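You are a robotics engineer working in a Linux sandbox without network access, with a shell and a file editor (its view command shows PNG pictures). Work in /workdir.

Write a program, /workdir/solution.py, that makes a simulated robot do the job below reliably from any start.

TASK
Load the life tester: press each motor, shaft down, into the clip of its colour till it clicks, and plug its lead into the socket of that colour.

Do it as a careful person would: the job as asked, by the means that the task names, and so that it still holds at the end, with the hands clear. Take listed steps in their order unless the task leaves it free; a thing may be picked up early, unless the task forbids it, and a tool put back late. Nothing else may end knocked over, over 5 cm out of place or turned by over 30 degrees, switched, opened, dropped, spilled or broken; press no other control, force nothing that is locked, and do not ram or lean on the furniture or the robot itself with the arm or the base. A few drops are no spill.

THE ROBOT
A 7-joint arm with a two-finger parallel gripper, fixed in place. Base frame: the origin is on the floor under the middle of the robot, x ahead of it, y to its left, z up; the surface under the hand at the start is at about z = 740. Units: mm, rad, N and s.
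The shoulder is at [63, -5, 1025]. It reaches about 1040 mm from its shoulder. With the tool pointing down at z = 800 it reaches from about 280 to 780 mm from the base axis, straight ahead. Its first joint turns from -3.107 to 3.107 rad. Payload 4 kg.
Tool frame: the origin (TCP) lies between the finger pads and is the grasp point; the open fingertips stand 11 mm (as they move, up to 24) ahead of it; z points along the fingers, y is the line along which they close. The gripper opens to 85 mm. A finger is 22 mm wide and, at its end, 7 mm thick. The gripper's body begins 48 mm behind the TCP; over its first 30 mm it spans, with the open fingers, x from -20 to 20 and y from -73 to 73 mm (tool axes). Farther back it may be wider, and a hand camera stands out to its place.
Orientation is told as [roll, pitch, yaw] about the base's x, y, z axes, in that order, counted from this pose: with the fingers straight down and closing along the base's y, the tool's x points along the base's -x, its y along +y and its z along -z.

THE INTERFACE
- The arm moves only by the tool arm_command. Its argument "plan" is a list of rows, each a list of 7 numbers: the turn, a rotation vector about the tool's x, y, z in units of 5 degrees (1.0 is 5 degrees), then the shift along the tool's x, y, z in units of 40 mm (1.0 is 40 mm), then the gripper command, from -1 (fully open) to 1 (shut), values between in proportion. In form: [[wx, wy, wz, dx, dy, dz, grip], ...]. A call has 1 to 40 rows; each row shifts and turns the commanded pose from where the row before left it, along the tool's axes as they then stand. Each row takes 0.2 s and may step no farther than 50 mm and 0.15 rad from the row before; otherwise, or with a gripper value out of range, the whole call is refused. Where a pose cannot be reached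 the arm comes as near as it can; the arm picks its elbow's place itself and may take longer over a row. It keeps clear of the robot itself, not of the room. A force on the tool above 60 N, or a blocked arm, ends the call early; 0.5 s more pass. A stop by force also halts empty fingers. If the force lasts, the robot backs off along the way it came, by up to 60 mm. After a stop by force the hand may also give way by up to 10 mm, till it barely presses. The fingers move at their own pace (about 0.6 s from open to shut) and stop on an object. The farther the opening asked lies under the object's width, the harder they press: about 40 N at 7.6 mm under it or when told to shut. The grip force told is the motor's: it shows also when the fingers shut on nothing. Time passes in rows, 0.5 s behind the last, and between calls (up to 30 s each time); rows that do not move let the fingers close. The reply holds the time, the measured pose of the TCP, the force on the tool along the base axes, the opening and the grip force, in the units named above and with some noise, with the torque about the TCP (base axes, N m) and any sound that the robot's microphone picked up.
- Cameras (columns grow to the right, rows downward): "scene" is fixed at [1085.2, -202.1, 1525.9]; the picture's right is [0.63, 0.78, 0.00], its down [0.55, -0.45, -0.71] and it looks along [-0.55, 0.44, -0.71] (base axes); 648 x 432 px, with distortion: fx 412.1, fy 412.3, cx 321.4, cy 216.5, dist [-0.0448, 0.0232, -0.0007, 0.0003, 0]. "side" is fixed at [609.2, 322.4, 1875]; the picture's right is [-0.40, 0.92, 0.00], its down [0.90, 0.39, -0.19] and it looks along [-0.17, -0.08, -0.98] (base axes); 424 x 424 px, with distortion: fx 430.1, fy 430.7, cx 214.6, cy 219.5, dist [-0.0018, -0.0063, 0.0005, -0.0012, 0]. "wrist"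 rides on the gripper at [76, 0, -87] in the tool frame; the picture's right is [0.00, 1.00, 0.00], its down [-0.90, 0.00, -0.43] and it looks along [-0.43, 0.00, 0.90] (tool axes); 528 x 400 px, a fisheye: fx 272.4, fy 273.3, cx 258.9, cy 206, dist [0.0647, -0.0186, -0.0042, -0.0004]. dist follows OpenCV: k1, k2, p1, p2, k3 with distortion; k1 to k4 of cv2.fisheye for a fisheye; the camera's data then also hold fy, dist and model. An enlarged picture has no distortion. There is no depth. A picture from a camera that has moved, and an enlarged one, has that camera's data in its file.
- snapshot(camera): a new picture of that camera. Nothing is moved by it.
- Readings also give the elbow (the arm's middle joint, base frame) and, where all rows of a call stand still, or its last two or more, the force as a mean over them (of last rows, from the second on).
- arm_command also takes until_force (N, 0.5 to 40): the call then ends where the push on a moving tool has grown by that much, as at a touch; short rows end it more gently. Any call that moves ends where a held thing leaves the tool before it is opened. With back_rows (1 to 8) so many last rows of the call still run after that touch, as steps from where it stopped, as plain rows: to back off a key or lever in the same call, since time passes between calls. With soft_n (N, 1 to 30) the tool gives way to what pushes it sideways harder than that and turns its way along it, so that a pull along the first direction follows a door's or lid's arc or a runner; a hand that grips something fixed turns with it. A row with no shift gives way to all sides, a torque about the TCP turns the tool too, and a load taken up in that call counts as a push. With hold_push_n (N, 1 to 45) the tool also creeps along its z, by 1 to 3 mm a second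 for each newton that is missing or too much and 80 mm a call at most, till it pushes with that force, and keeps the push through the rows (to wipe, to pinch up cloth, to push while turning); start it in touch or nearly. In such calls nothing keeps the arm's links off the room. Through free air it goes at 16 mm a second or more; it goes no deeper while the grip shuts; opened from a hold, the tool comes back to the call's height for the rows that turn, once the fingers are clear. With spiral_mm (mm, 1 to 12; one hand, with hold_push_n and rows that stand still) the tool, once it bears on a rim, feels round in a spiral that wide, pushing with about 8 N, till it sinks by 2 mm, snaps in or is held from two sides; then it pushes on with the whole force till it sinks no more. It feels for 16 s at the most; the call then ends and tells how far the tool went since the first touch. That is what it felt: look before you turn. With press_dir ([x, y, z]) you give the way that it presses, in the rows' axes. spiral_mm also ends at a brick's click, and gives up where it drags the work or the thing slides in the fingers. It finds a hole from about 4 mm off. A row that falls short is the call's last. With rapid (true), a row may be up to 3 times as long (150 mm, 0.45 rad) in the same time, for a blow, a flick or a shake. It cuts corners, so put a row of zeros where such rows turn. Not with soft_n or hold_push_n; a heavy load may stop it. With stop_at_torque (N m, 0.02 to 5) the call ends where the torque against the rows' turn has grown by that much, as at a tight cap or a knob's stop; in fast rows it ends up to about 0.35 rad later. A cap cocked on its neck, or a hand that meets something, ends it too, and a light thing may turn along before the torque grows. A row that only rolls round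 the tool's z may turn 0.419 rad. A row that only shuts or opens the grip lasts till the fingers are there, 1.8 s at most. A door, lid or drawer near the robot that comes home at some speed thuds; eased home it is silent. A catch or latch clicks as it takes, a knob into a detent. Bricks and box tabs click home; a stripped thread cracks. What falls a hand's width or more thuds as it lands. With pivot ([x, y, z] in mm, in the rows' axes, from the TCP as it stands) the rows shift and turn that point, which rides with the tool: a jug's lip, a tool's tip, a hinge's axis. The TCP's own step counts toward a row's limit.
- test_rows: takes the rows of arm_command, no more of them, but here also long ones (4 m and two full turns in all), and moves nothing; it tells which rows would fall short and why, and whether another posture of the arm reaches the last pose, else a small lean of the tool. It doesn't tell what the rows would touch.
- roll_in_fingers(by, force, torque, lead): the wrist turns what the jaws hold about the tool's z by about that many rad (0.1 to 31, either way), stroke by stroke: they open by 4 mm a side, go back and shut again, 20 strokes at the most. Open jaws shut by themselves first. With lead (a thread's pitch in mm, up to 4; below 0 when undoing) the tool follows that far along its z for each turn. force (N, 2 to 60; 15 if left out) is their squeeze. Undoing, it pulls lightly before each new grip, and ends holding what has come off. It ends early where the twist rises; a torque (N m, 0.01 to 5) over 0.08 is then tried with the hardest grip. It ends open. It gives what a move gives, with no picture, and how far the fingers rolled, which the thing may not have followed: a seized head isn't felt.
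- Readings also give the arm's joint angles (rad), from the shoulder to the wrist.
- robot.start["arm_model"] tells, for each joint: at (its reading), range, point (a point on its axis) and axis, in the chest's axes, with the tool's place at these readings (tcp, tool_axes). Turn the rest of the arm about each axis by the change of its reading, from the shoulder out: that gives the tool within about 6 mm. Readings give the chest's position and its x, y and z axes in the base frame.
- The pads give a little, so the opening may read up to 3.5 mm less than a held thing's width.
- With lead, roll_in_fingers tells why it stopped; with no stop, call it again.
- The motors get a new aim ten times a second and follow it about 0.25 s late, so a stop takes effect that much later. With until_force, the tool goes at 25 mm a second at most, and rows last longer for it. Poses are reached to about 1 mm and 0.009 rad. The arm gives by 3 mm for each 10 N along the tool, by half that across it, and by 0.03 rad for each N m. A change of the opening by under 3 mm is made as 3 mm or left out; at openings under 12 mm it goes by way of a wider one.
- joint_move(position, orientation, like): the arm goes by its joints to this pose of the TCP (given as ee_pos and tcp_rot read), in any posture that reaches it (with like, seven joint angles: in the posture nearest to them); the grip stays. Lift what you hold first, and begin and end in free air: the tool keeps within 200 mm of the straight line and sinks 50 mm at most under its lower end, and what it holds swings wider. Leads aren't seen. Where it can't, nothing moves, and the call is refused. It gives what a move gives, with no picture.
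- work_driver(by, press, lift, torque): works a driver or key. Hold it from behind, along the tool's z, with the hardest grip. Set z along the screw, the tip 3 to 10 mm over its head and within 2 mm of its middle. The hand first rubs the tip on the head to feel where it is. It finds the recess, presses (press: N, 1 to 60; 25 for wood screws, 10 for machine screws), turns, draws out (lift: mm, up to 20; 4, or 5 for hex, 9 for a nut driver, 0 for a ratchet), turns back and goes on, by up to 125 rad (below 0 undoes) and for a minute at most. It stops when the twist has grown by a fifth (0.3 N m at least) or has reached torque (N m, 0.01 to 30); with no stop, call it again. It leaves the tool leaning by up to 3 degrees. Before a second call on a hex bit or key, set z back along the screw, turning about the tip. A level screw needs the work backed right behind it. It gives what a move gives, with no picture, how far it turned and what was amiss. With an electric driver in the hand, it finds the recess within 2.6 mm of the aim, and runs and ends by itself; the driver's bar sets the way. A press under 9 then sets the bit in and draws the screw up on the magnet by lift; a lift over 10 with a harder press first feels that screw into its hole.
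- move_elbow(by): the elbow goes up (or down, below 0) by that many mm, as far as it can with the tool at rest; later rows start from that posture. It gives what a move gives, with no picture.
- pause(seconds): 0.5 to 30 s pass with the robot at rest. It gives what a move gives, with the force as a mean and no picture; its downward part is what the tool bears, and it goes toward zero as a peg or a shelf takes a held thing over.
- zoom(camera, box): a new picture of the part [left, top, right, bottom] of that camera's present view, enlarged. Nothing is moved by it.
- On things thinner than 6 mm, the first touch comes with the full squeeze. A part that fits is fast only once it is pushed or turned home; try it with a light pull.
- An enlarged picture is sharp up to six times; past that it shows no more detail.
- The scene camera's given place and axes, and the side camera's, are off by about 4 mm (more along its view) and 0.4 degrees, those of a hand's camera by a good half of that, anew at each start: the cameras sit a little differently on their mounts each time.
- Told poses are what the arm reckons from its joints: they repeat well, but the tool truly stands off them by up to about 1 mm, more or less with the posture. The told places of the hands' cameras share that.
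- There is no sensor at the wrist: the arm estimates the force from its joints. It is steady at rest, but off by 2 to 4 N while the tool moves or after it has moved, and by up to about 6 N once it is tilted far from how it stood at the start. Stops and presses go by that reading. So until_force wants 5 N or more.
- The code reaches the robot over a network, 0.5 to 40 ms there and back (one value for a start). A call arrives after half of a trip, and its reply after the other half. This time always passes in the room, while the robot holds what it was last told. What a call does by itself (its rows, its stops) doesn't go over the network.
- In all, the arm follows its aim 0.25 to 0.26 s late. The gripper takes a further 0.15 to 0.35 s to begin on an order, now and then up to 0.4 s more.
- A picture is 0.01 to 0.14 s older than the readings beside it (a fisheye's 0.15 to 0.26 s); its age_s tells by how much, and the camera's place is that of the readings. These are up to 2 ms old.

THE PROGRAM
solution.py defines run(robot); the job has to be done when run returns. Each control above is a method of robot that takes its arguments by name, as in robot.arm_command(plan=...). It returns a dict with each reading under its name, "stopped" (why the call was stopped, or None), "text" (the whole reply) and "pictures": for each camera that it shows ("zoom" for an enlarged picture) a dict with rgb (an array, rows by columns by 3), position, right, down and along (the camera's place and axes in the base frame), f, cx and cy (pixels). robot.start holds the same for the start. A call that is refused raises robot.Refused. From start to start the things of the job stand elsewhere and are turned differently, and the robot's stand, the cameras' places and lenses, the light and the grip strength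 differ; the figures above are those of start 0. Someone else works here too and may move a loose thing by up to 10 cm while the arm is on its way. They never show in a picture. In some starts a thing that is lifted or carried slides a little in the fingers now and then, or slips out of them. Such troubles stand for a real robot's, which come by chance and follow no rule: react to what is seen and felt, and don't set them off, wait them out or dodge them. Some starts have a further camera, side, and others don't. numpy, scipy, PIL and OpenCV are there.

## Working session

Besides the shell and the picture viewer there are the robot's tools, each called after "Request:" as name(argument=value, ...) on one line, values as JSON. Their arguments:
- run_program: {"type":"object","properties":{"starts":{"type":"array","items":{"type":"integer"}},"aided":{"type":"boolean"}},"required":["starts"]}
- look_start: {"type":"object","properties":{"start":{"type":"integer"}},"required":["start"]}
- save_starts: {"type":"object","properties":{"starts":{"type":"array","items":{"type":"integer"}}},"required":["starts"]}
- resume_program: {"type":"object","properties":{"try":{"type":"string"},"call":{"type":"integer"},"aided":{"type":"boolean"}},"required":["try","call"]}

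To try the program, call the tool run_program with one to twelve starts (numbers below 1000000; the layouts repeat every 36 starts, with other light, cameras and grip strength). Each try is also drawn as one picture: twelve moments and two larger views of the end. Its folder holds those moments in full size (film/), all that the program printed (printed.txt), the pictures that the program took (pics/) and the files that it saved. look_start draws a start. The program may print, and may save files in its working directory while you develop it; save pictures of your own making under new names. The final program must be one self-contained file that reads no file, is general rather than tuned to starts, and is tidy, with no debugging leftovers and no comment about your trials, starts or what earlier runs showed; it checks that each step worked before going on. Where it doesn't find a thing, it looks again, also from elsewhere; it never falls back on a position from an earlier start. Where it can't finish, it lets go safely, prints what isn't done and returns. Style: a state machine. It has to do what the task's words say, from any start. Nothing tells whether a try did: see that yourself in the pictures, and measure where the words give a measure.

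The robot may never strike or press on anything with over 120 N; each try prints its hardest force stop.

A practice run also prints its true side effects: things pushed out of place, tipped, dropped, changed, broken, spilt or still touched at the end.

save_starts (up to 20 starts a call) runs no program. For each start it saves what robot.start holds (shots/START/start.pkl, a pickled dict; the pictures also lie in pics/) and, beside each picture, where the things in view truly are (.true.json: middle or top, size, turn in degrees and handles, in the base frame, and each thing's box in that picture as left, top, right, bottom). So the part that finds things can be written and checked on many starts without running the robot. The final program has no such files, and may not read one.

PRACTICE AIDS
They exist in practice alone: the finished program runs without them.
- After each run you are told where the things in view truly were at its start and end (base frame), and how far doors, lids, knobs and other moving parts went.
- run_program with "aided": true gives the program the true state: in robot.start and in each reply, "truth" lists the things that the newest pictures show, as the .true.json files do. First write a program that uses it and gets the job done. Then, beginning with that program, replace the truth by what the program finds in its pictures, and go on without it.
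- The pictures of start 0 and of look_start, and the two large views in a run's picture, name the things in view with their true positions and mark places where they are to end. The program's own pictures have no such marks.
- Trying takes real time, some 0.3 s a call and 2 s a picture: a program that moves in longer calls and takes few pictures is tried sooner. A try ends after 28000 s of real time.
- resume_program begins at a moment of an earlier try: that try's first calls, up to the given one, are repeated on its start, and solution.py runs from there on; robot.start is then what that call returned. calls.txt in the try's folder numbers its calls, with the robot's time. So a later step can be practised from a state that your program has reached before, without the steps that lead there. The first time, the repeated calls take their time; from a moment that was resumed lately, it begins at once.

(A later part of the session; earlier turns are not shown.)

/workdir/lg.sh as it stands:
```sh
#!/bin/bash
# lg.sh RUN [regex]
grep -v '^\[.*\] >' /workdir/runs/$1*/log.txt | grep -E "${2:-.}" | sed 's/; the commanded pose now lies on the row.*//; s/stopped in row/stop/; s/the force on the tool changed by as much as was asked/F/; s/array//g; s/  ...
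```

Request:
run_program(starts=[17,15,21,22,23,24,25,26], aided=true)

```text
start 17: the program ran to its end; ended at 2032 s after 882 calls; force stops 0; side effects: none; picture: runs/038_start17/film.png
truly, at the start (base frame, mm): motor lead middle [469.0, 607.0, 745.0]; red test motor middle [441.0, 544.0, 753.0], turned 80.0 degrees; red-banded plug middle [546.0, 695.0, 747.0], turned -150.0 degrees; motor lead middle [672.0, 108.0, 744.0]; yellow test motor middle [721.0, 119.0, 752.0], turned -59.0 degrees; yellow-banded plug middle [582.0, 129.0, 746.0], turned -11.0 degrees; motor lead middle [268.0, 583.0, 751.0]; green test motor middle [197.0, 620.0, 752.0], turned -87.0 degrees; green-banded plug middle [385.0, 563.0, 746.0], turned -51.0 degrees; motor lead middle [772.0, 40.0, 756.0]; blue test motor middle [720.0, 8.0, 752.0], turned 44.0 degrees; blue-banded plug middle [848.0, 123.0, 746.0], turned -31.0 degrees; motor lead middle [212.0, 482.0, 754.0]; orange test motor middle [152.0, 426.0, 752.0], turned -142.0 degrees; orange-banded plug middle [314.0, 541.0, 747.0], turned -44.0 degrees; motor lead middle [734.0, 76.0, 751.0]
truly, at the end (base frame, mm): motor lead middle [437.0, 425.0, 802.0]; red test motor middle [456.0, 463.0, 810.0], turned 67.0 degrees; red-banded plug middle [423.0, 430.0, 767.0], turned -45.0 degrees; motor lead middle [451.0, 422.0, 802.0]; yellow test motor middle [500.0, 419.0, 810.0], turned 31.0 degrees; yellow-banded plug middle [467.0, 386.0, 767.0], turned 135.0 degrees; motor lead middle [538.0, 322.0, 791.0]; green test motor middle [544.0, 375.0, 810.0], turned 50.0 degrees; green-banded plug middle [511.0, 342.0, 767.0], turned 135.0 degrees; motor lead middle [559.0, 290.0, 796.0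]; blue test motor middle [588.0, 332.0, 810.0], turned 91.0 degrees; blue-banded plug middle [555.0, 299.0, 767.0], turned -45.0 degrees; motor lead middle [600.0, 248.0, 811.0]; orange test motor middle [632.0, 288.0, 810.0], turned 35.0 degrees; orange-banded plug middle [599.0, 255.0, 767.0], turned -45.0 degrees; motor lead middle [645.0, 222.0, 793.0]
calls 883 setbacks ['black not found', 'black moved again 26.8', 'blue missed 26.8', 'black no motor in the clip 35.6', 'orange moved again 38.5', 'orange dropped 38.1', 'orange moved again 26.8', 'blue not found', 'black dropped 38.5']

start 15: the program ran to its end; ended at 1198 s after 513 calls; force stops 0; side effects: none; picture: runs/038_start15/film.png
truly, at the start (base frame, mm): motor lead middle [829.0, -220.0, 752.0]; red test motor middle [851.0, -260.0, 752.0], turned -21.0 degrees; red-banded plug middle [832.0, -186.0, 746.0], turned -130.0 degrees; motor lead middle [483.0, -551.0, 745.0]; yellow test motor middle [396.0, -587.0, 752.0], turned -150.0 degrees; yellow-banded plug middle [567.0, -510.0, 746.0], turned -163.0 degrees; motor lead middle [738.0, -82.0, 746.0]; green test motor middle [845.0, -89.0, 752.0], turned 149.0 degrees; green-banded plug middle [651.0, -79.0, 746.0], turned -169.0 degrees; motor lead middle [269.0, -525.0, 744.0]; blue test motor middle [219.0, -448.0, 752.0], turned -126.0 degrees; blue-banded plug middle [339.0, -563.0, 746.0], turned -165.0 degrees; motor lead middle [777.0, 43.0, 744.0]; orange test motor middle [739.0, 83.0, 752.0], turned -57.0 degrees; orange-banded plug middle [865.0, -35.0, 746.0], turned -115.0 degrees; motor lead middle [270.0, -524.0, 751.0]
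truly, at the end (base frame, mm): motor lead middle [664.0, -116.0, 807.0]; red test motor middle [675.0, -173.0, 810.0], turned -46.0 degrees; red-banded plug middle [643.0, -140.0, 767.0], turned 45.0 degrees; motor lead middle [601.0, -190.0, 789.0]; yellow test motor middle [632.0, -217.0, 810.0], turned 19.0 degrees; yellow-banded plug middle [599.0, -184.0, 767.0], turned 45.0 degrees; motor lead middle [573.0, -204.0, 796.0]; green test motor middle [588.0, -261.0, 810.0], turned -73.0 degrees; green-banded plug middle [555.0, -228.0, 767.0], turned -135.0 degrees; motor lead middle [525.0, -253.0, 804.0]; blue test motor middle [544.0, -305.0, 810.0], turned -35.0 degrees; blue-banded plug middle [511.0, -272.0, 767.0], turned -135.0 degrees; motor lead middle [488.0, -292.0, 792.0]; orange test motor middle [500.0, -348.0, 810.0], turned -39.0 degrees; orange-banded plug middle [467.0, -315.0, 767.0], turned 45.0 degrees; motor lead middle [414.0, -373.0, 797.0]
calls 514 setbacks []

start 21: the program ran to its end; ended at 1193 s after 558 calls; force stops 0; side effects: none; picture: runs/038_start21/film.png
truly, at the start (base frame, mm): motor lead middle [205.0, 604.0, 745.0]; red test motor middle [176.0, 560.0, 752.0], turned 43.0 degrees; red-banded plug middle [287.0, 685.0, 746.0], turned -70.0 degrees; motor lead middle [482.0, 201.0, 746.0]; yellow test motor middle [412.0, 290.0, 752.0], turned 54.0 degrees; yellow-banded plug middle [572.0, 205.0, 746.0], turned -46.0 degrees; motor lead middle [245.0, 554.0, 749.0]; green test motor middle [212.0, 510.0, 752.0], turned 3.0 degrees; green-banded plug middle [331.0, 640.0, 746.0], turned -45.0 degrees; motor lead middle [695.0, 110.0, 745.0]; blue test motor middle [663.0, 68.0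, 752.0], turned 19.0 degrees; blue-banded plug middle [775.0, 196.0, 746.0], turned -64.0 degrees; motor lead middle [163.0, 635.0, 743.0]; orange test motor middle [115.0, 601.0, 752.0], turned 118.0 degrees; orange-banded plug middle [247.0, 724.0, 746.0], turned -29.0 degrees; motor lead middle [632.0, 38.0, 754.0]
truly, at the end (base frame, mm): motor lead middle [331.0, 525.0, 788.0]; red test motor middle [385.0, 534.0, 810.0], turned 33.0 degrees; red-banded plug middle [352.0, 501.0, 767.0], turned 135.0 degrees; motor lead middle [375.0, 477.0, 796.0]; yellow test motor middle [429.0, 490.0, 810.0], turned 17.0 degrees; yellow-banded plug middle [396.0, 457.0, 767.0], turned -45.0 degrees; motor lead middle [422.0, 440.0, 795.0]; green test motor middle [473.0, 446.0, 810.0], turned 30.0 degrees; green-banded plug middle [440.0, 413.0, 767.0], turned 135.0 degrees; motor lead middle [466.0, 390.0, 798.0]; blue test motor middle [517.0, 402.0, 810.0], turned 24.0 degrees; blue-banded plug middle [484.0, 369.0, 767.0], turned 135.0 degrees; motor lead middle [505.0, 326.0, 813.0]; orange test motor middle [561.0, 358.0, 810.0], turned 62.0 degrees; orange-banded plug middle [528.0, 326.0, 767.0], turned -45.0 degrees; motor lead middle [573.0, 278.0, 815.0]
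calls 559 setbacks ['red dropped 26.9', 'green dropped 31.9', 'green dropped 37.5', 'green dropped 38.1', 'green missed 26.9']

start 22: the program ran to its end; ended at 1330 s after 555 calls; force stops 0; side effects: none; picture: runs/038_start22/film.png
truly, at the start (base frame, mm): motor lead middle [643.0, 87.0, 744.0]; red test motor middle [731.0, 74.0, 752.0], turned 45.0 degrees; red-banded plug middle [665.0, 116.0, 746.0], turned -92.0 degrees; motor lead middle [619.0, -448.0, 746.0]; yellow test motor middle [672.0, -491.0, 752.0], turned -89.0 degrees; yellow-banded plug middle [695.0, -427.0, 746.0], turned -128.0 degrees; motor lead middle [605.0, 192.0, 749.0]; green test motor middle [640.0, 294.0, 752.0], turned 40.0 degrees; green-banded plug middle [592.0, 97.0, 746.0], turned -114.0 degrees; motor lead middle [575.0, -577.0, 746.0]; blue test motor middle [617.0, -565.0, 752.0], turned -10.0 degrees; blue-banded plug middle [640.0, -540.0, 746.0], turned -81.0 degrees; motor lead middle [514.0, 190.0, 743.0]; orange test motor middle [457.0, 194.0, 752.0], turned 64.0 degrees; orange-banded plug middle [637.0, 189.0, 746.0], turned -94.0 degrees; motor lead middle [514.0, -500.0, 752.0]
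truly, at the end (base frame, mm): motor lead middle [551.0, -72.0, 794.0]; red test motor middle [600.0, -45.0, 810.0], turned 13.0 degrees; red-banded plug middle [553.0, -45.0, 767.0], turned -90.0 degrees; motor lead middle [550.0, -136.0, 803.0]; yellow test motor middle [600.0, -107.0, 810.0], turned 2.0 degrees; yellow-banded plug middle [553.0, -107.0, 767.0], turned -90.0 degrees; motor lead middle [564.0, -137.0, 805.0]; green test motor middle [600.0, -169.0, 810.0], turned -53.0 degrees; green-banded plug middle [553.0, -169.0, 767.0], turned -90.0 degrees; motor lead middle [550.0, -256.0, 809.0]; blue test motor middle [600.0, -231.0, 810.0], turned -16.0 degrees; blue-banded plug middle [553.0, -231.0, 767.0], turned -90.0 degrees; motor lead middle [570.0, -319.0, 798.0]; orange test motor middle [600.0, -293.0, 810.0], turned 72.0 degrees; orange-banded plug middle [553.0, -293.0, 767.0], turned -90.0 degrees; motor lead middle [567.0, -359.0, 803.0]
calls 556 setbacks ['black moved again 38.4']

start 23: the program ran to its end; ended at 1787 s after 795 calls; force stops 0; side effects: none; picture: runs/038_start23/film.png
truly, at the start (base frame, mm): motor lead middle [382.0, 416.0, 752.0]; red test motor middle [341.0, 375.0, 752.0], turned -32.0 degrees; red-banded plug middle [466.0, 504.0, 746.0], turned -30.0 degrees; motor lead middle [796.0, -88.0, 747.0]; yellow test motor middle [876.0, -166.0, 752.0], turned -100.0 degrees; yellow-banded plug middle [736.0, -6.0, 746.0], turned -16.0 degrees; motor lead middle [483.0, 339.0, 753.0]; green test motor middle [496.0, 357.0, 752.0], turned -31.0 degrees; green-banded plug middle [461.0, 359.0, 746.0], turned -46.0 degrees; motor lead middle [876.0, 69.0, 747.0]; blue test motor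 middle [905.0, 131.0, 752.0], turned 66.0 degrees; blue-banded plug middle [879.0, 94.0, 746.0], turned -26.0 degrees; motor lead middle [381.0, 480.0, 746.0]; orange test motor middle [311.0, 451.0, 752.0], turned -99.0 degrees; orange-banded plug middle [385.0, 573.0, 746.0], turned -43.0 degrees; motor lead middle [830.0, -22.0, 754.0]
truly, at the end (base frame, mm): motor lead middle [510.0, 349.0, 790.0]; red test motor middle [562.0, 357.0, 810.0], turned 92.0 degrees; red-banded plug middle [529.0, 324.0, 767.0], turned -45.0 degrees; motor lead middle [582.0, 282.0, 801.0]; yellow test motor middle [606.0, 313.0, 810.0], turned 31.0 degrees; yellow-banded plug middle [573.0, 280.0, 767.0], turned -45.0 degrees; motor lead middle [628.0, 227.0, 795.0]; green test motor middle [650.0, 269.0, 810.0], turned -37.0 degrees; green-banded plug middle [617.0, 236.0, 767.0], turned 135.0 degrees; motor lead middle [682.0, 178.0, 793.0]; blue test motor middle [694.0, 225.0, 810.0], turned -9.0 degrees; blue-banded plug middle [661.0, 192.0, 767.0], turned -45.0 degrees; motor lead middle [712.0, 152.0, 802.0]; orange test motor middle [738.0, 182.0, 810.0], turned 78.0 degrees; orange-banded plug middle [705.0, 149.0, 767.0], turned -45.0 degrees; motor lead middle [733.0, 125.0, 809.0]
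calls 796 setbacks ['orange dropped 26.8', 'blue dropped 37.6', 'blue missed 26.8', 'blue missed 26.8', 'green missed 45.6', 'green dropped 38.4', 'red no way to take it 26.8']

start 24: the program ran to its end; ended at 1422 s after 585 calls; force stops 0; side effects: none; picture: runs/038_start24/film.png
truly, at the start (base frame, mm): motor lead middle [469.0, -68.0, 745.0]; red test motor middle [490.0, -144.0, 752.0], turned 105.0 degrees; red-banded plug middle [465.0, 49.0, 747.0], turned -86.0 degrees; motor lead middle [465.0, -490.0, 745.0]; yellow test motor middle [414.0, -477.0, 752.0], turned 55.0 degrees; yellow-banded plug middle [587.0, -492.0, 746.0], turned -81.0 degrees; motor lead middle [379.0, -110.0, 744.0]; green test motor middle [300.0, -176.0, 752.0], turned -102.0 degrees; green-banded plug middle [458.0, -29.0, 746.0], turned -78.0 degrees; motor lead middle [455.0, -482.0, 744.0]; blue test motor middle [455.0, -408.0, 752.0], turned 163.0 degrees; blue-banded plug middle [469.0, -547.0, 746.0], turned -62.0 degrees; motor lead middle [610.0, 189.0, 745.0]; orange test motor middle [666.0, 235.0, 752.0], turned -159.0 degrees; orange-banded plug middle [621.0, 158.0, 746.0], turned -85.0 degrees; motor lead middle [473.0, -550.0, 748.0]
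truly, at the end (base frame, mm): motor lead middle [508.0, -66.0, 798.0]; red test motor middle [550.0, -95.0, 810.0], turned 10.0 degrees; red-banded plug middle [503.0, -95.0, 767.0], turned -90.0 degrees; motor lead middle [502.0, -142.0, 793.0]; yellow test motor middle [550.0, -157.0, 810.0], turned 50.0 degrees; yellow-banded plug middle [503.0, -157.0, 767.0], turned 90.0 degrees; motor lead middle [503.0, -238.0, 797.0]; green test motor middle [550.0, -219.0, 810.0], turned 8.0 degrees; green-banded plug middle [503.0, -219.0, 767.0], turned 90.0 degrees; motor lead middle [493.0, -302.0, 783.0]; blue test motor middle [550.0, -281.0, 810.0], turned 27.0 degrees; blue-banded plug middle [503.0, -281.0, 767.0], turned 90.0 degrees; motor lead middle [509.0, -357.0, 799.0]; orange test motor middle [550.0, -343.0, 810.0], turned 12.0 degrees; orange-banded plug middle [503.0, -343.0, 767.0], turned -90.0 degrees; motor lead middle [497.0, -421.0, 798.0]
calls 586 setbacks ['black missed 26.9', 'black dropped 38.9', 'black moved again 26.9', 'black dropped 37.9', 'black moved again 38.4']

start 25: the program ran to its end; ended at 1141 s after 481 calls; force stops 0; side effects: none; picture: runs/038_start25/film.png
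truly, at the start (base frame, mm): motor lead middle [518.0, 177.0, 743.0]; red test motor middle [462.0, 187.0, 752.0], turned 30.0 degrees; red-banded plug middle [637.0, 176.0, 746.0], turned -64.0 degrees; motor lead middle [603.0, -482.0, 748.0]; yellow test motor middle [647.0, -456.0, 752.0], turned -132.0 degrees; yellow-banded plug middle [591.0, -429.0, 746.0], turned -78.0 degrees; motor lead middle [498.0, 204.0, 746.0]; green test motor middle [562.0, 290.0, 752.0], turned 69.0 degrees; green-banded plug middle [496.0, 105.0, 746.0], turned -88.0 degrees; motor lead middle [521.0, -510.0, 744.0]; blue test motor middle [468.0, -518.0, 752.0], turned 13.0 degrees; blue-banded plug middle [637.0, -509.0, 746.0], turned -112.0 degrees; motor lead middle [514.0, 252.0, 745.0]; orange test motor middle [456.0, 243.0, 752.0], turned 76.0 degrees; orange-banded plug middle [637.0, 239.0, 746.0], turned -89.0 degrees; motor lead middle [682.0, -432.0, 745.0]
truly, at the end (base frame, mm): motor lead middle [552.0, 18.0, 794.0]; red test motor middle [600.0, 5.0, 810.0], turned 13.0 degrees; red-banded plug middle [553.0, 5.0, 767.0], turned 90.0 degrees; motor lead middle [548.0, -83.0, 797.0]; yellow test motor middle [600.0, -57.0, 810.0], turned -35.0 degrees; yellow-banded plug middle [552.0, -58.0, 767.0], turned -85.0 degrees; motor lead middle [561.0, -92.0, 792.0]; green test motor middle [600.0, -119.0, 810.0], turned 6.0 degrees; green-banded plug middle [553.0, -119.0, 767.0], turned -90.0 degrees; motor lead middle [551.0, -195.0, 793.0]; blue test motor middle [600.0, -181.0, 810.0], turned -1.0 degrees; blue-banded plug middle [553.0, -181.0, 767.0], turned 90.0 degrees; motor lead middle [540.0, -256.0, 823.0]; orange test motor middle [600.0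, -243.0, 810.0], turned 33.0 degrees; orange-banded plug middle [553.0, -243.0, 767.0], turned -90.0 degrees; motor lead middle [547.0, -331.0, 796.0]
calls 482 setbacks ['red dropped 38.0']

start 26: the program ran to its end; ended at 1193 s after 485 calls; force stops 0; side effects: none; picture: runs/038_start26/film.png
truly, at the start (base frame, mm): motor lead middle [681.0, 281.0, 744.0]; red test motor middle [708.0, 279.0, 753.0], turned 136.0 degrees; red-banded plug middle [662.0, 244.0, 746.0], turned -93.0 degrees; motor lead middle [602.0, -263.0, 760.0]; yellow test motor middle [663.0, -332.0, 752.0], turned 10.0 degrees; yellow-banded plug middle [562.0, -201.0, 746.0], turned -55.0 degrees; motor lead middle [435.0, 184.0, 745.0]; green test motor middle [409.0, 125.0, 752.0], turned -85.0 degrees; green-banded plug middle [488.0, 218.0, 746.0], turned -95.0 degrees; motor lead middle [525.0, -366.0, 744.0]; blue test motor middle [471.0, -366.0, 752.0], turned -113.0 degrees; blue-banded plug middle [637.0, -364.0, 746.0], turned -62.0 degrees; motor lead middle [485.0, 451.0, 745.0]; orange test motor middle [439.0, 402.0, 752.0], turned 58.0 degrees; orange-banded plug middle [585.0, 509.0, 747.0], turned 179.0 degrees; motor lead middle [447.0, -284.0, 756.0]
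truly, at the end (base frame, mm): motor lead middle [554.0, 137.0, 803.0]; red test motor middle [600.0, 155.0, 810.0], turned -14.0 degrees; red-banded plug middle [553.0, 155.0, 767.0], turned 90.0 degrees; motor lead middle [546.0, 66.0, 803.0]; yellow test motor middle [600.0, 93.0, 810.0], turned 23.0 degrees; yellow-banded plug middle [553.0, 93.0, 767.0], turned -90.0 degrees; motor lead middle [553.0, 46.0, 798.0]; green test motor middle [600.0, 31.0, 810.0], turned 34.0 degrees; green-banded plug middle [553.0, 31.0, 767.0], turned 90.0 degrees; motor lead middle [559.0, -41.0, 793.0]; blue test motor middle [600.0, -31.0, 810.0], turned 0.0 degrees; blue-banded plug middle [553.0, -31.0, 767.0], turned 90.0 degrees; motor lead middle [559.0, -61.0, 801.0]; orange test motor middle [600.0, -93.0, 810.0], turned -15.0 degrees; orange-banded plug middle [553.0, -93.0, 767.0], turned -90.0 degrees; motor lead middle [551.0, -124.0, 793.0]
calls 486 setbacks []
```

```bash
cd /workdir; for s in 17 15 21 22 23 24 25 26; do echo "== $s $(./lg.sh 038_start$s 'seen' | awk '{printf "%s:%s/%s ",substr($3,1,3),$4,$5}')"; ./lg.sh 038_start$s 'SETBACK|LEAD|pop|thud|REFUSED|out of reach' 60 | tr '\n' ';' | sed 's/SETBACK //g; s/! heard: //g'; echo; done
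```

```text
== 17 bla:0.71/0.7 ora:0.6/0.3 blu:0.67/0.3 gre:0.76/0.5 yel:0.73/0.3 red:0.65/0.3 
[27] LEAD ACROSS;[87] black not found;[107] black moved again 26.8;[117] LEAD ACROSS;[121] REFUSED joint_move it found no way there; nothing move;[123] REFUSED joint_move it found no way there; nothing move;[125] REFUSED joint_move it found no way there; nothing move;[141] blue missed 26.8;[173] black no motor in the clip 35.6;[178] REFUSED joint_move it found no way there; nothing move;[179] REFUSED joint_move it found no way there; nothing move;[181] REFUSED joint_move it found no way there; nothing move;[182] REFUSED joint_move it found no way there; nothing move;[183] REFUSED joint_move it found no way there; nothing move;[185] REFUSED joint_move it found no way there; nothing move;[186] REFUSED joint_move it found no way there; nothing move;[188] REFUSED joint_move it found no way there; nothing move;[190] REFUSED joint_move it found no way there; nothing move;[193] REFUSED joint_move it found no way there; nothing move;[194] REFUSED joint_move it found no way there; nothing move;[195] REFUSED joint_move it found no way there; nothing move;[196] REFUSED joint_move it found no way there; nothing move;[197] REFUSED joint_move it found no way there; nothing move;[198] REFUSED joint_move it found no way there; nothing move;[199] REFUSED joint_move it found no way there; nothing move;[200] REFUSED joint_move it found no way there; nothing move;[201] REFUSED joint_move it found no way there; nothing move;[204] REFUSED joint_move it found no way there; nothing move;[205] REFUSED joint_move it found no way there; nothing move;[206] REFUSED joint_move it found no way there; nothing move;[207] REFUSED joint_move it found no way there; nothing move;[208] REFUSED joint_move it found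 no way there; nothing move;[209] REFUSED joint_move it found no way there; nothing move;[213] REFUSED joint_move it found no way there; nothing move;[215] REFUSED joint_move it found no way there; nothing move;[217] REFUSED joint_move it found no way there; nothing move;[218] REFUSED joint_move it found no way there; nothing move;[219] REFUSED joint_move it found no way there; nothing move;[220] REFUSED joint_move it found no way there; nothing move;[224] REFUSED joint_move it found no way there; nothing move;[225] REFUSED joint_move it found no way there; nothing move;[227] REFUSED joint_move it found no way there; nothing move;[231] REFUSED joint_move it found no way there; nothing move;[276] orange moved again 38.5;[290] orange dropped 38.1;[298] REFUSED joint_move it found no way there; nothing move;[300] REFUSED joint_move it found no way there; nothing move;[302] REFUSED joint_move it found no way there; nothing move;[322] orange moved again 26.8;[327] REFUSED joint_move it found no way there; nothing move;[329] REFUSED joint_move it found no way there; nothing move;[330] REFUSED joint_move it found no way there; nothing move;[331] REFUSED joint_move it found no way there; nothing move;[332] REFUSED joint_move it found no way there; nothing move;[333] REFUSED joint_move it found no way there; nothing move;[387] blue not found;[391] REFUSED joint_move it found no way there; nothing move;[393] REFUSED joint_move it found no way there; nothing move;[395] REFUSED joint_move it found no way there; nothing move;[520] black dropped 38.5;
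== 15 red:0.78/0.3 yel:0.72/0.3 gre:0.61/0.5 blu:0.75/0.5 ora:0.71/0.7 bla:0.6/0.7 
[27] LEAD ACROSS;[42] REFUSED joint_move it found no way there; nothing moved;[423] REFUSED joint_move it found no way there; nothing move;
== 21 red:0.73/0.8 yel:0.63/0.5 gre:0.71/0.8 blu:0.7/0.5 ora:0.72/0.3 bla:0.68/0.8 
[84] red dropped 26.9;[183] green dropped 31.9;[198] green dropped 37.5;[213] green dropped 38.1;[280] REFUSED joint_move it found no way there; nothing move;[282] REFUSED joint_move it found no way there; nothing move;[283] REFUSED joint_move it found no way there; nothing move;[284] REFUSED joint_move it found no way there; nothing move;[285] REFUSED joint_move it found no way there; nothing move;[287] REFUSED joint_move it found no way there; nothing move;[291] REFUSED joint_move it found no way there; nothing move;[292] REFUSED joint_move it found no way there; nothing move;[294] REFUSED joint_move it found no way there; nothing move;[295] REFUSED joint_move it found no way there; nothing move;[296] REFUSED joint_move it found no way there; nothing move;[297] REFUSED joint_move it found no way there; nothing move;[298] REFUSED joint_move it found no way there; nothing move;[299] REFUSED joint_move it found no way there; nothing move;[301] REFUSED joint_move it found no way there; nothing move;[313] green missed 26.9;
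== 22 bla:0.75/0.5 ora:0.8/0.8 blu:0.73/0.3 gre:0.66/0.3 yel:0.8/0.5 red:0.79/0.5 
[27] LEAD ACROSS;[51] REFUSED joint_move it found no way there; nothing moved;[88] black moved again 38.4;[101] REFUSED joint_move it found no way there; nothing move;[183] REFUSED joint_move it found no way there; nothing move;
== 23 bla:0.68/0.5 ora:0.72/0.5 blu:0.72/0.5 gre:0.71/0.8 yel:0.73/0.5 red:0.8/0.5 
[171] orange dropped 26.8;[244] LEAD UNDER;[249] blue dropped 37.6;[310] blue missed 26.8;[321] blue missed 26.8;[331] pop;[402] green missed 45.6;[406] LEAD ACROSS;[453] LEAD UNDER;[458] green dropped 38.4;[641] LEAD ACROSS;[642] REFUSED joint_move it found no way there; nothing move;[644] REFUSED joint_move it found no way there; nothing move;[646] REFUSED joint_move it found no way there; nothing move;[650] REFUSED joint_move it found no way there; nothing move;[652] REFUSED joint_move it found no way there; nothing move;[654] REFUSED joint_move it found no way there; nothing move;[655] REFUSED joint_move it found no way there; nothing move;[656] REFUSED joint_move it found no way there; nothing move;[658] REFUSED joint_move it found no way there; nothing move;[670] red no way to take it 26.8;[673] LEAD ACROSS;
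== 24 bla:0.7/1.0 ora:0.56/0.5 blu:0.79/0.8 gre:0.73/1.0 yel:0.77/0.5 red:0.84/0.8 
[130] black missed 26.9;[144] black dropped 38.9;[192] black moved again 26.9;[274] black dropped 37.9;[292] black moved again 38.4;
== 25 bla:0.77/0.7 ora:0.71/0.7 blu:0.74/0.5 gre:0.73/0.7 yel:0.76/1.5 red:0.79/0.7 
[400] red dropped 38.0;
== 26 red:0.76/0.5 yel:0.81/0.7 gre:0.72/0.7 blu:0.72/0.7 ora:0.75/0.7 bla:0.71/0.7 
[106] REFUSED joint_move it found no way there; nothing move;
```

```bash
cd /workdir && ls && ls runs | tail -5 && wc -l src/*.py && cat build.sh
```

```text
__pycache__
base.py
build.sh
c.py
cal1.py
cal2.py
cal3.py
cal4.py
cal5.py
dev.py
ed.py
ex1.py
ex10.py
ex11.py
ex2.py
ex3.py
ex4.py
ex5.py
ex6.py
ex7.py
ex8.py
ex9.py
fit.py
kin.py
lg.sh
mkdata.py
mkex.py
mkres.py
p.py
pics
plan.py
pp.py
pushes.py
rolls.py
rp.py
runs
shots
solution.py
src
src_old1
src_old2
src_old3
src_old4
src_old5
start0
strip.py
t1.py
t10.py
t11.py
t12.py
t13.py
t14.py
t15.py
t16.py
t17.py
t18.py
t2.py
t20.py
t21.py
t22.py
t23.py
t24.py
t25.py
t3.py
t4.py
t5.py
t6.py
t7.py
t8.py
t9.py
tmp
tools.py
038_start22
038_start23
038_start24
038_start25
038_start26
   84 src/a_base.py
  158 src/b_shapes.py
  205 src/c_view.py
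  196 src/d_find.py
  254 src/e_arm.py
  351 src/f_plan.py
  661 src/g_job.py
   39 src/z_log.py
 1948 total
#!/bin/bash
# build.sh dev [FORCING dict] | final
cd /workdir
if [ "$1" = final ]; then cat src/[a-y]_*.py | grep -v '#dbg$' > solution.py; else cat src/[a-z]_*.py > solution.py; [ -n "$2" ] && echo "FORCING=$2" >> solution.py; fi
python -m py_compile solution.py && wc -l solution.py
```

```bash
cd /workdir && cat src/a_base.py src/e_arm.py
```

```text
"""Load the life tester: press each motor into the clip of its colour, then plug its lead in.

Units are mm, rad, N and s; colour hues are in degrees.
"""
import re
from collections import Counter, namedtuple
from functools import cache, cached_property
from itertools import combinations, islice, product

import cv2
import numpy as np
from scipy.optimize import linear_sum_assignment
from scipy.spatial import ConvexHull
from scipy.spatial.transform import Rotation as Rot

UP = np.array([0.0, 0.0, 1.0])
BENCH = 740.0
# Each paint's hue, how far below and above that it may lie, and the saturation at which it counts as pale.
HUES = {"red": (0, 5, 8, 0.22), "orange": (16, 8, 11, 0.26), "yellow": (39, 11, 14, 0.3),
        "green": (132, 30, 30, 0.22), "blue": (225, 24, 24, 0.22)}
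LEAD_HUE = (350, 14, 7, 0.22)
COLOURS = (*HUES, "black")


# ---------------------------------------------------------------- geometry

def unit(v):
    return np.asarray(v, float) / np.linalg.norm(v, axis=-1, keepdims=True)


def wrap(angle):
    return (angle + np.pi) % (2 * np.pi) - np.pi


def level(heading):
    return np.array([np.cos(heading), np.sin(heading), 0.0])


def heading_of(v):
    return np.arctan2(v[1], v[0])


def turn(rotvec):
    return Rot.from_rotvec(rotvec).as_matrix()


def ramp(x, zero, one):
    return np.clip((x - zero) / (one - zero), 0, 1)


def grid(xs, ys=(0,), zs=(0,)):
    return np.array(list(product(xs, ys, zs)), float)


class Pose:
    """A place and three axes (the columns of R)."""

    def __init__(self, p, R):
        self.p, self.R = np.array(p, float), np.array(R, float)

    def __call__(self, local):
        return np.asarray(local, float) @ self.R.T + self.p

    def __mul__(self, other):
        return Pose(self(other.p), self.R @ other.R)

    def local(self, points):
        return (np.asarray(points, float) - self.p) @ self.R

    def inverse(self):
        return Pose(-self.p @ self.R, self.R.T)

    def nudged(self, x):
        """Shifted by x[:3] and turned by x[3:], both in its own axes."""
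        return self * Pose(x[:3], turn(x[3:]))

    @property
    def heading(self):
        return heading_of(self.R[:, 0])


def upright(p, heading):
    return Pose(p, turn(UP * heading))


# ---------------------------------------------------------------- the arm

# A station is a pose of the tool as (x, y, z, heading, roll, tilt). The heading is that of the camera's
# side, and the tilt swings the fingers from straight down toward it. A path is a list of stations.
FLIP = np.diag([1.0, -1.0, -1.0])
TRAVEL_HEIGHT = 930.0
SPARE = 0.12


def axes_at(stations):
    return Rot.from_euler("ZXY", np.asarray(stations)[..., 3:] * [1, 1, -1]).as_matrix() @ FLIP


def pose_at(station):
    return Pose(station[:3], axes_at(station))


def station_of(pose, near=0.0):
    heading, roll, pitch = Rot.from_matrix(pose.R @ FLIP).as_euler("ZXY")
    return np.array([*pose.p, near + wrap(heading - near), roll, -pitch])


def station_with(point, angles, held):
    """The station with these angles that brings a point of the tool's frame to this place."""
    station = np.array([0, 0, 0, *angles], float)
    station[:3] = point - axes_at(station) @ held
    return station


def shifted(station, by):
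    return station + [*by, 0, 0, 0]


def drawn_back(station, by):
    return shifted(station, -by * axes_at(station)[:, 2])


def at_height(station, z):
    return shifted(station, UP * (z - station[2]))


def steps_between(a, b, step, angle):
    gap = np.abs(b - a)
    return max(1, int(np.ceil(max(np.linalg.norm(gap[..., :3], axis=-1).max() / step,
                                  np.linalg.norm(gap[..., 3:], axis=-1).max() / angle))))


def tool_in(reply):
    return Pose(reply["ee_pos"], Rot.from_euler("xyz", reply["tcp_rot"]).as_matrix() * [-1, 1, -1])


class Joints:
    """The arm's kinematics, for many postures at once."""

    def __init__(self, start):
        model, chest = start["arm_model"], Pose(start["chest position"], np.array(start["chest axes"]).T)
        self.zero, (self.low, self.high) = np.array(model["at"]), np.array(model["range"]).T
        self.points, self.axes = chest(model["point"]), unit(np.array(model["axis"]) @ chest.R.T)
        self.tool = Pose(chest(model["tcp"]), tool_in(start).R)

    def forward(self, q):
        R, shift, points, axes = np.eye(3)[None], np.zeros((len(q), 3)), [], []
        for point, axis, angles in zip(self.points, self.axes, (q - self.zero).T):
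            points.append(R @ point + shift)
            axes.append(R @ axis + 0 * shift)
            R = R @ turn(np.outer(angles, axis))
            shift = points[-1] - R @ point
        return R @ self.tool.p + shift, R @ self.tool.R, np.stack(points, 1), np.stack(axes, 1)

    def follow(self, q, stations, rounds):
        """The postures that the least joint motion leads to, and what each has to spare to its limits."""
        aim = axes_at(stations)
        for _ in range(rounds):
            p, R, points, axes = self.forward(q)
            miss = np.hstack([(stations[:, :3] - p) / 300, Rot.from_matrix(aim @ R.transpose(0, 2, 1)).as_rotvec()])
            Jt = np.concatenate([np.cross(axes, p[:, None] - points) / 300, axes], 2)
            move = (Jt @ np.linalg.solve(Jt.transpose(0, 2, 1) @ Jt + 1e-3 * np.eye(6), miss[..., None]))[..., 0]
            q = np.clip(q + move / np.maximum(1, 2 * np.abs(move).max(1, keepdims=True)), self.low, self.high)
        off_base = (np.linalg.norm(points[:, 5, :2], axis=1) - 170) / 200
        spare = np.minimum(np.minimum(q - self.low, self.high - q).min(1), off_base)
        return q, spare - 30 * np.linalg.norm(miss, axis=1)

    def seeds(self, stations):
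        bearing = np.arctan2(stations[:, 1], stations[:, 0] - self.points[1, 0])
        twist = wrap(stations[:, 3] - bearing)
        twists = [np.clip(twist, -2.8, 2.8), np.where(np.abs(twist) > 2, -np.sign(twist) * 2.8, twist)]
        return np.array([np.stack(np.broadcast_arrays(bearing + swing / 2, 0.8, swing, 1.3, -0.6 * swing, 1.1, roll), 1)
                         for swing in (0, -0.55, 0.55, -1.1, 1.1) for roll in twists])

    def rate(self, paths, posture=None):
        """For each path: the least that the joints have to spare, and the posture to begin in."""
        paths = np.array(paths)
        first = self.seeds(paths[:, 0]) if posture is None else np.tile(posture, (1, len(paths), 1))
        many = np.tile(paths, (len(first), 1, 1))
        first, spare = self.follow(first.reshape(-1, 7), many[:, 0], 20)
        q = first.copy()
        for k in range(paths.shape[1] - 1):
            n = steps_between(paths[:, k], paths[:, k + 1], 100, 0.3)
            for share in np.arange(1, n + 1) / n:
                live = spare > -0.1
                if live.any():
                    q[live], now = self.follow(q[live], many[live, k] * (1 - share) + many[live, k + 1] * share, 4)
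                    spare[live] = np.minimum(spare[live], now)
        spare, first = spare.reshape(-1, len(paths)), first.reshape(-1, len(paths), 7)
        best = (np.minimum(spare, 0.45) - 0.05 * np.abs(first[..., 2])).argmax(0), np.arange(len(paths))
        return spare[best], first[best]


class Arm:
    """Moves the robot, keeps its newest readings and takes its pictures."""

    def __init__(self, robot):
        self.robot, self.joints = robot, Joints(robot.start)
        self.wrist, self.camera = View(robot.start["pictures"]["wrist"]), CAMERA
        self.opening, self.clicked, self.pops, self.tints = OPEN, False, 0, []
        self.note(robot.start)
        self.aim = self.tool

    def note(self, reply):
        self.tool, self.posture = tool_in(reply), np.array(reply["joint angles"])
        self.width, self.force = reply["width"], np.array(reply.get("mean force", reply["ft_force"]))
        text = reply.get("text", "")
        for sound in re.findall("click|snap|pop", " ".join(re.findall("heard:.*", text))):
            self.clicked = sound != "pop"
            self.pops += sound == "pop"
        cut_short = bool(reply.get("stopped")) or "out of reach" in text
        if cut_short or "now the measured one" in text:
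            self.aim = self.tool
        return not cut_short

    def listen(self):
        """Forgets the last click, as a pop after it does."""
        self.clicked = False

    def row(self, to):
        step = self.aim.inverse() * to
        self.aim = to
        turned = Rot.from_matrix(step.R).as_rotvec()
        return [*(turned / np.radians(5)).tolist(), *(step.p / 40).tolist(), 1 - 2 * self.opening / OPEN]

    def move(self, *path, step=40.0, angle=0.12, rest=0, **options):
        """Goes along the path, always turning the short way, and tells whether it came to its end."""
        stations = [self.station]
        for to in path:
            to = station_of(pose_at(to), stations[-1][3])
            stations += list(np.linspace(stations[-1], to, steps_between(stations[-1], to, step, angle) + 1)[1:])
        stations = stations[1:] + stations[-1:] * rest
        for k in range(0, len(stations), 40):
            if not self.note(self.robot.arm_command(plan=[self.row(pose_at(s)) for s in stations[k:k + 40]], **options)):
                return False
        return True

    def aims(self, *path):
        """These stations, made up for how far the tool now stands off its aim."""
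        off = self.tool.inverse() * self.aim
        return [station_of(pose_at(to) * off) for to in path]

    def adjust(self, *path, **options):
        """A short and exact move."""
        return self.move(*self.aims(*path), rest=1, **options)

    def feel(self, way, spiral):
        """Feels round for a hole that lies along this way."""
        self.stay(3, hold_push_n=10, press_dir=(way @ self.aim.R).tolist(), spiral_mm=spiral)
        self.aim = self.tool

    def push(self, way, distance):
        """Pushes what is held along a way, harder and harder till it clicks, and eases off again."""
        self.move(shifted(self.station, way * (distance + 22)), step=2, until_force=34)
        dbg('  push', self.tool.p, self.force, self.clicked)  #dbg
        for _ in range(14):
            if self.clicked or -self.force @ way > 47 or not self.move(shifted(self.station, 3 * way), rest=1):
                break
        dbg('  push', self.tool.p, self.force, self.clicked)  #dbg
        for _ in range(4):
            if -self.force @ way > 6:
                self.move(shifted(self.station, way * (self.force @ way) / 3.5), rest=1)
        dbg('  eased', self.tool.p, self.force, self.clicked)  #dbg

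    def holds_fast(self):
        """Pulls lightly upward at what is held, and tells whether it stays."""
        start, height, pops = self.station, self.tool.p[2], self.pops
        self.move(shifted(start, UP * 2.2), step=1.1, rest=2)
        risen = self.tool.p[2] - height
        dbg('  pull', round(risen, 1), self.force)  #dbg
        self.move(start, rest=1)
        fast, self.pops = risen < 0.7 and self.pops == pops, pops
        return fast

    def stay(self, rows=1, **options):
        return self.note(self.robot.arm_command(plan=[self.row(self.aim)] * rows, **options))

    def grip(self, opening):
        self.opening = opening
        self.stay()

    @property
    def station(self):
        return station_of(self.aim)

    def rise(self):
        """Goes straight up, or with the hand coming upright if that fails."""
        tries = (at_height(self.station, TRAVEL_HEIGHT) * [1, 1, 1, 1, lean, lean] for lean in (1, 0, 0))
        return self.aim.p[2] > TRAVEL_HEIGHT - 2 or any(self.move(station, until_force=10) for station in tries)

    def travel(self, station, posture, splits=2):
        """Goes by the joints, high over the bench, and tells whether it got there."""
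        pose = pose_at(station)
        try:
            reply = self.robot.joint_move(position=pose.p.tolist(), like=posture.tolist(),
                                          orientation=Rot.from_matrix(pose.R * [-1, 1, -1]).as_euler("xyz").tolist())
        except self.robot.Refused:
            between = (self.posture + posture)[None] / 2
            p, R, _, _ = self.joints.forward(between)
            halfway = at_height(station_of(Pose(p[0], R[0])), max(p[0, 2], TRAVEL_HEIGHT + 70))
            between, _ = self.joints.follow(between, halfway[None], 10)
            return splits > 0 and self.travel(halfway, between[0], splits - 1) and self.travel(station, posture, splits - 1)
        self.aim = pose
        return self.note(reply)

    def go_over(self, station, posture):
        return self.rise() and self.travel(station, posture)

    def zoom(self, point, field, of_bench=False):
        """An enlarged picture of the hand's camera that spans about so many mm round a point."""
        self.wrist.pose = self.tool * Pose(self.camera, CAMERA_AXES)
        half = np.clip(self.wrist.focal[0] * np.arctan(field / 2 / np.linalg.norm(point - self.wrist.pose.p)), 40, 150)
        middle = np.clip(self.wrist.project(point), half, self.wrist.size - half)
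        box = [int(v) for v in (*(middle - half), *(middle + half))]
        picture = self.robot.zoom(camera="wrist", box=box)["pictures"]["zoom"]
        if of_bench:
            self.tints.append(tint_of(picture))
        return View(picture, self.tool(self.camera), self.tool, self.width, np.median(self.tints, 0))

    def look(self, point, distance, field, side=0.0, lean=(0, 0, 0)):
        """A picture of a point from above, leaning about so, with the camera's side turned so far from outward."""
        outward, options = heading_of(point), []
        for slant, off_axis, swing in product((0, 0.15, 0.3, 0.5, -0.15), (0.2, 0.42), (0, -1.2, 1.2, -2.3, 2.3)):
            ray = unit(level(outward) * np.tan(slant) + lean - UP)
            heading = outward + side + swing
            angles = (heading, np.arcsin(ray @ level(heading + np.pi / 2)),
                      np.arcsin(ray @ level(heading)) + 0.44 - off_axis)
            station = station_with(point - ray * distance, angles, self.camera)
            options.append((3 * abs(slant) + 0.15 * abs(swing) + 0.3 * off_axis,
                            at_height(station, max(station[2], TRAVEL_HEIGHT))))
        spare, postures = self.joints.rate([[station] for _, station in options])
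        self.rise()
        for k in np.argsort([cost for cost, _ in options] + 20 * np.maximum(SPARE + 0.08 - spare, 0))[:3]:
            if self.travel(options[k][1], postures[k]):
                break
        self.stay()
        return self.zoom(point, field, of_bench=True)
```

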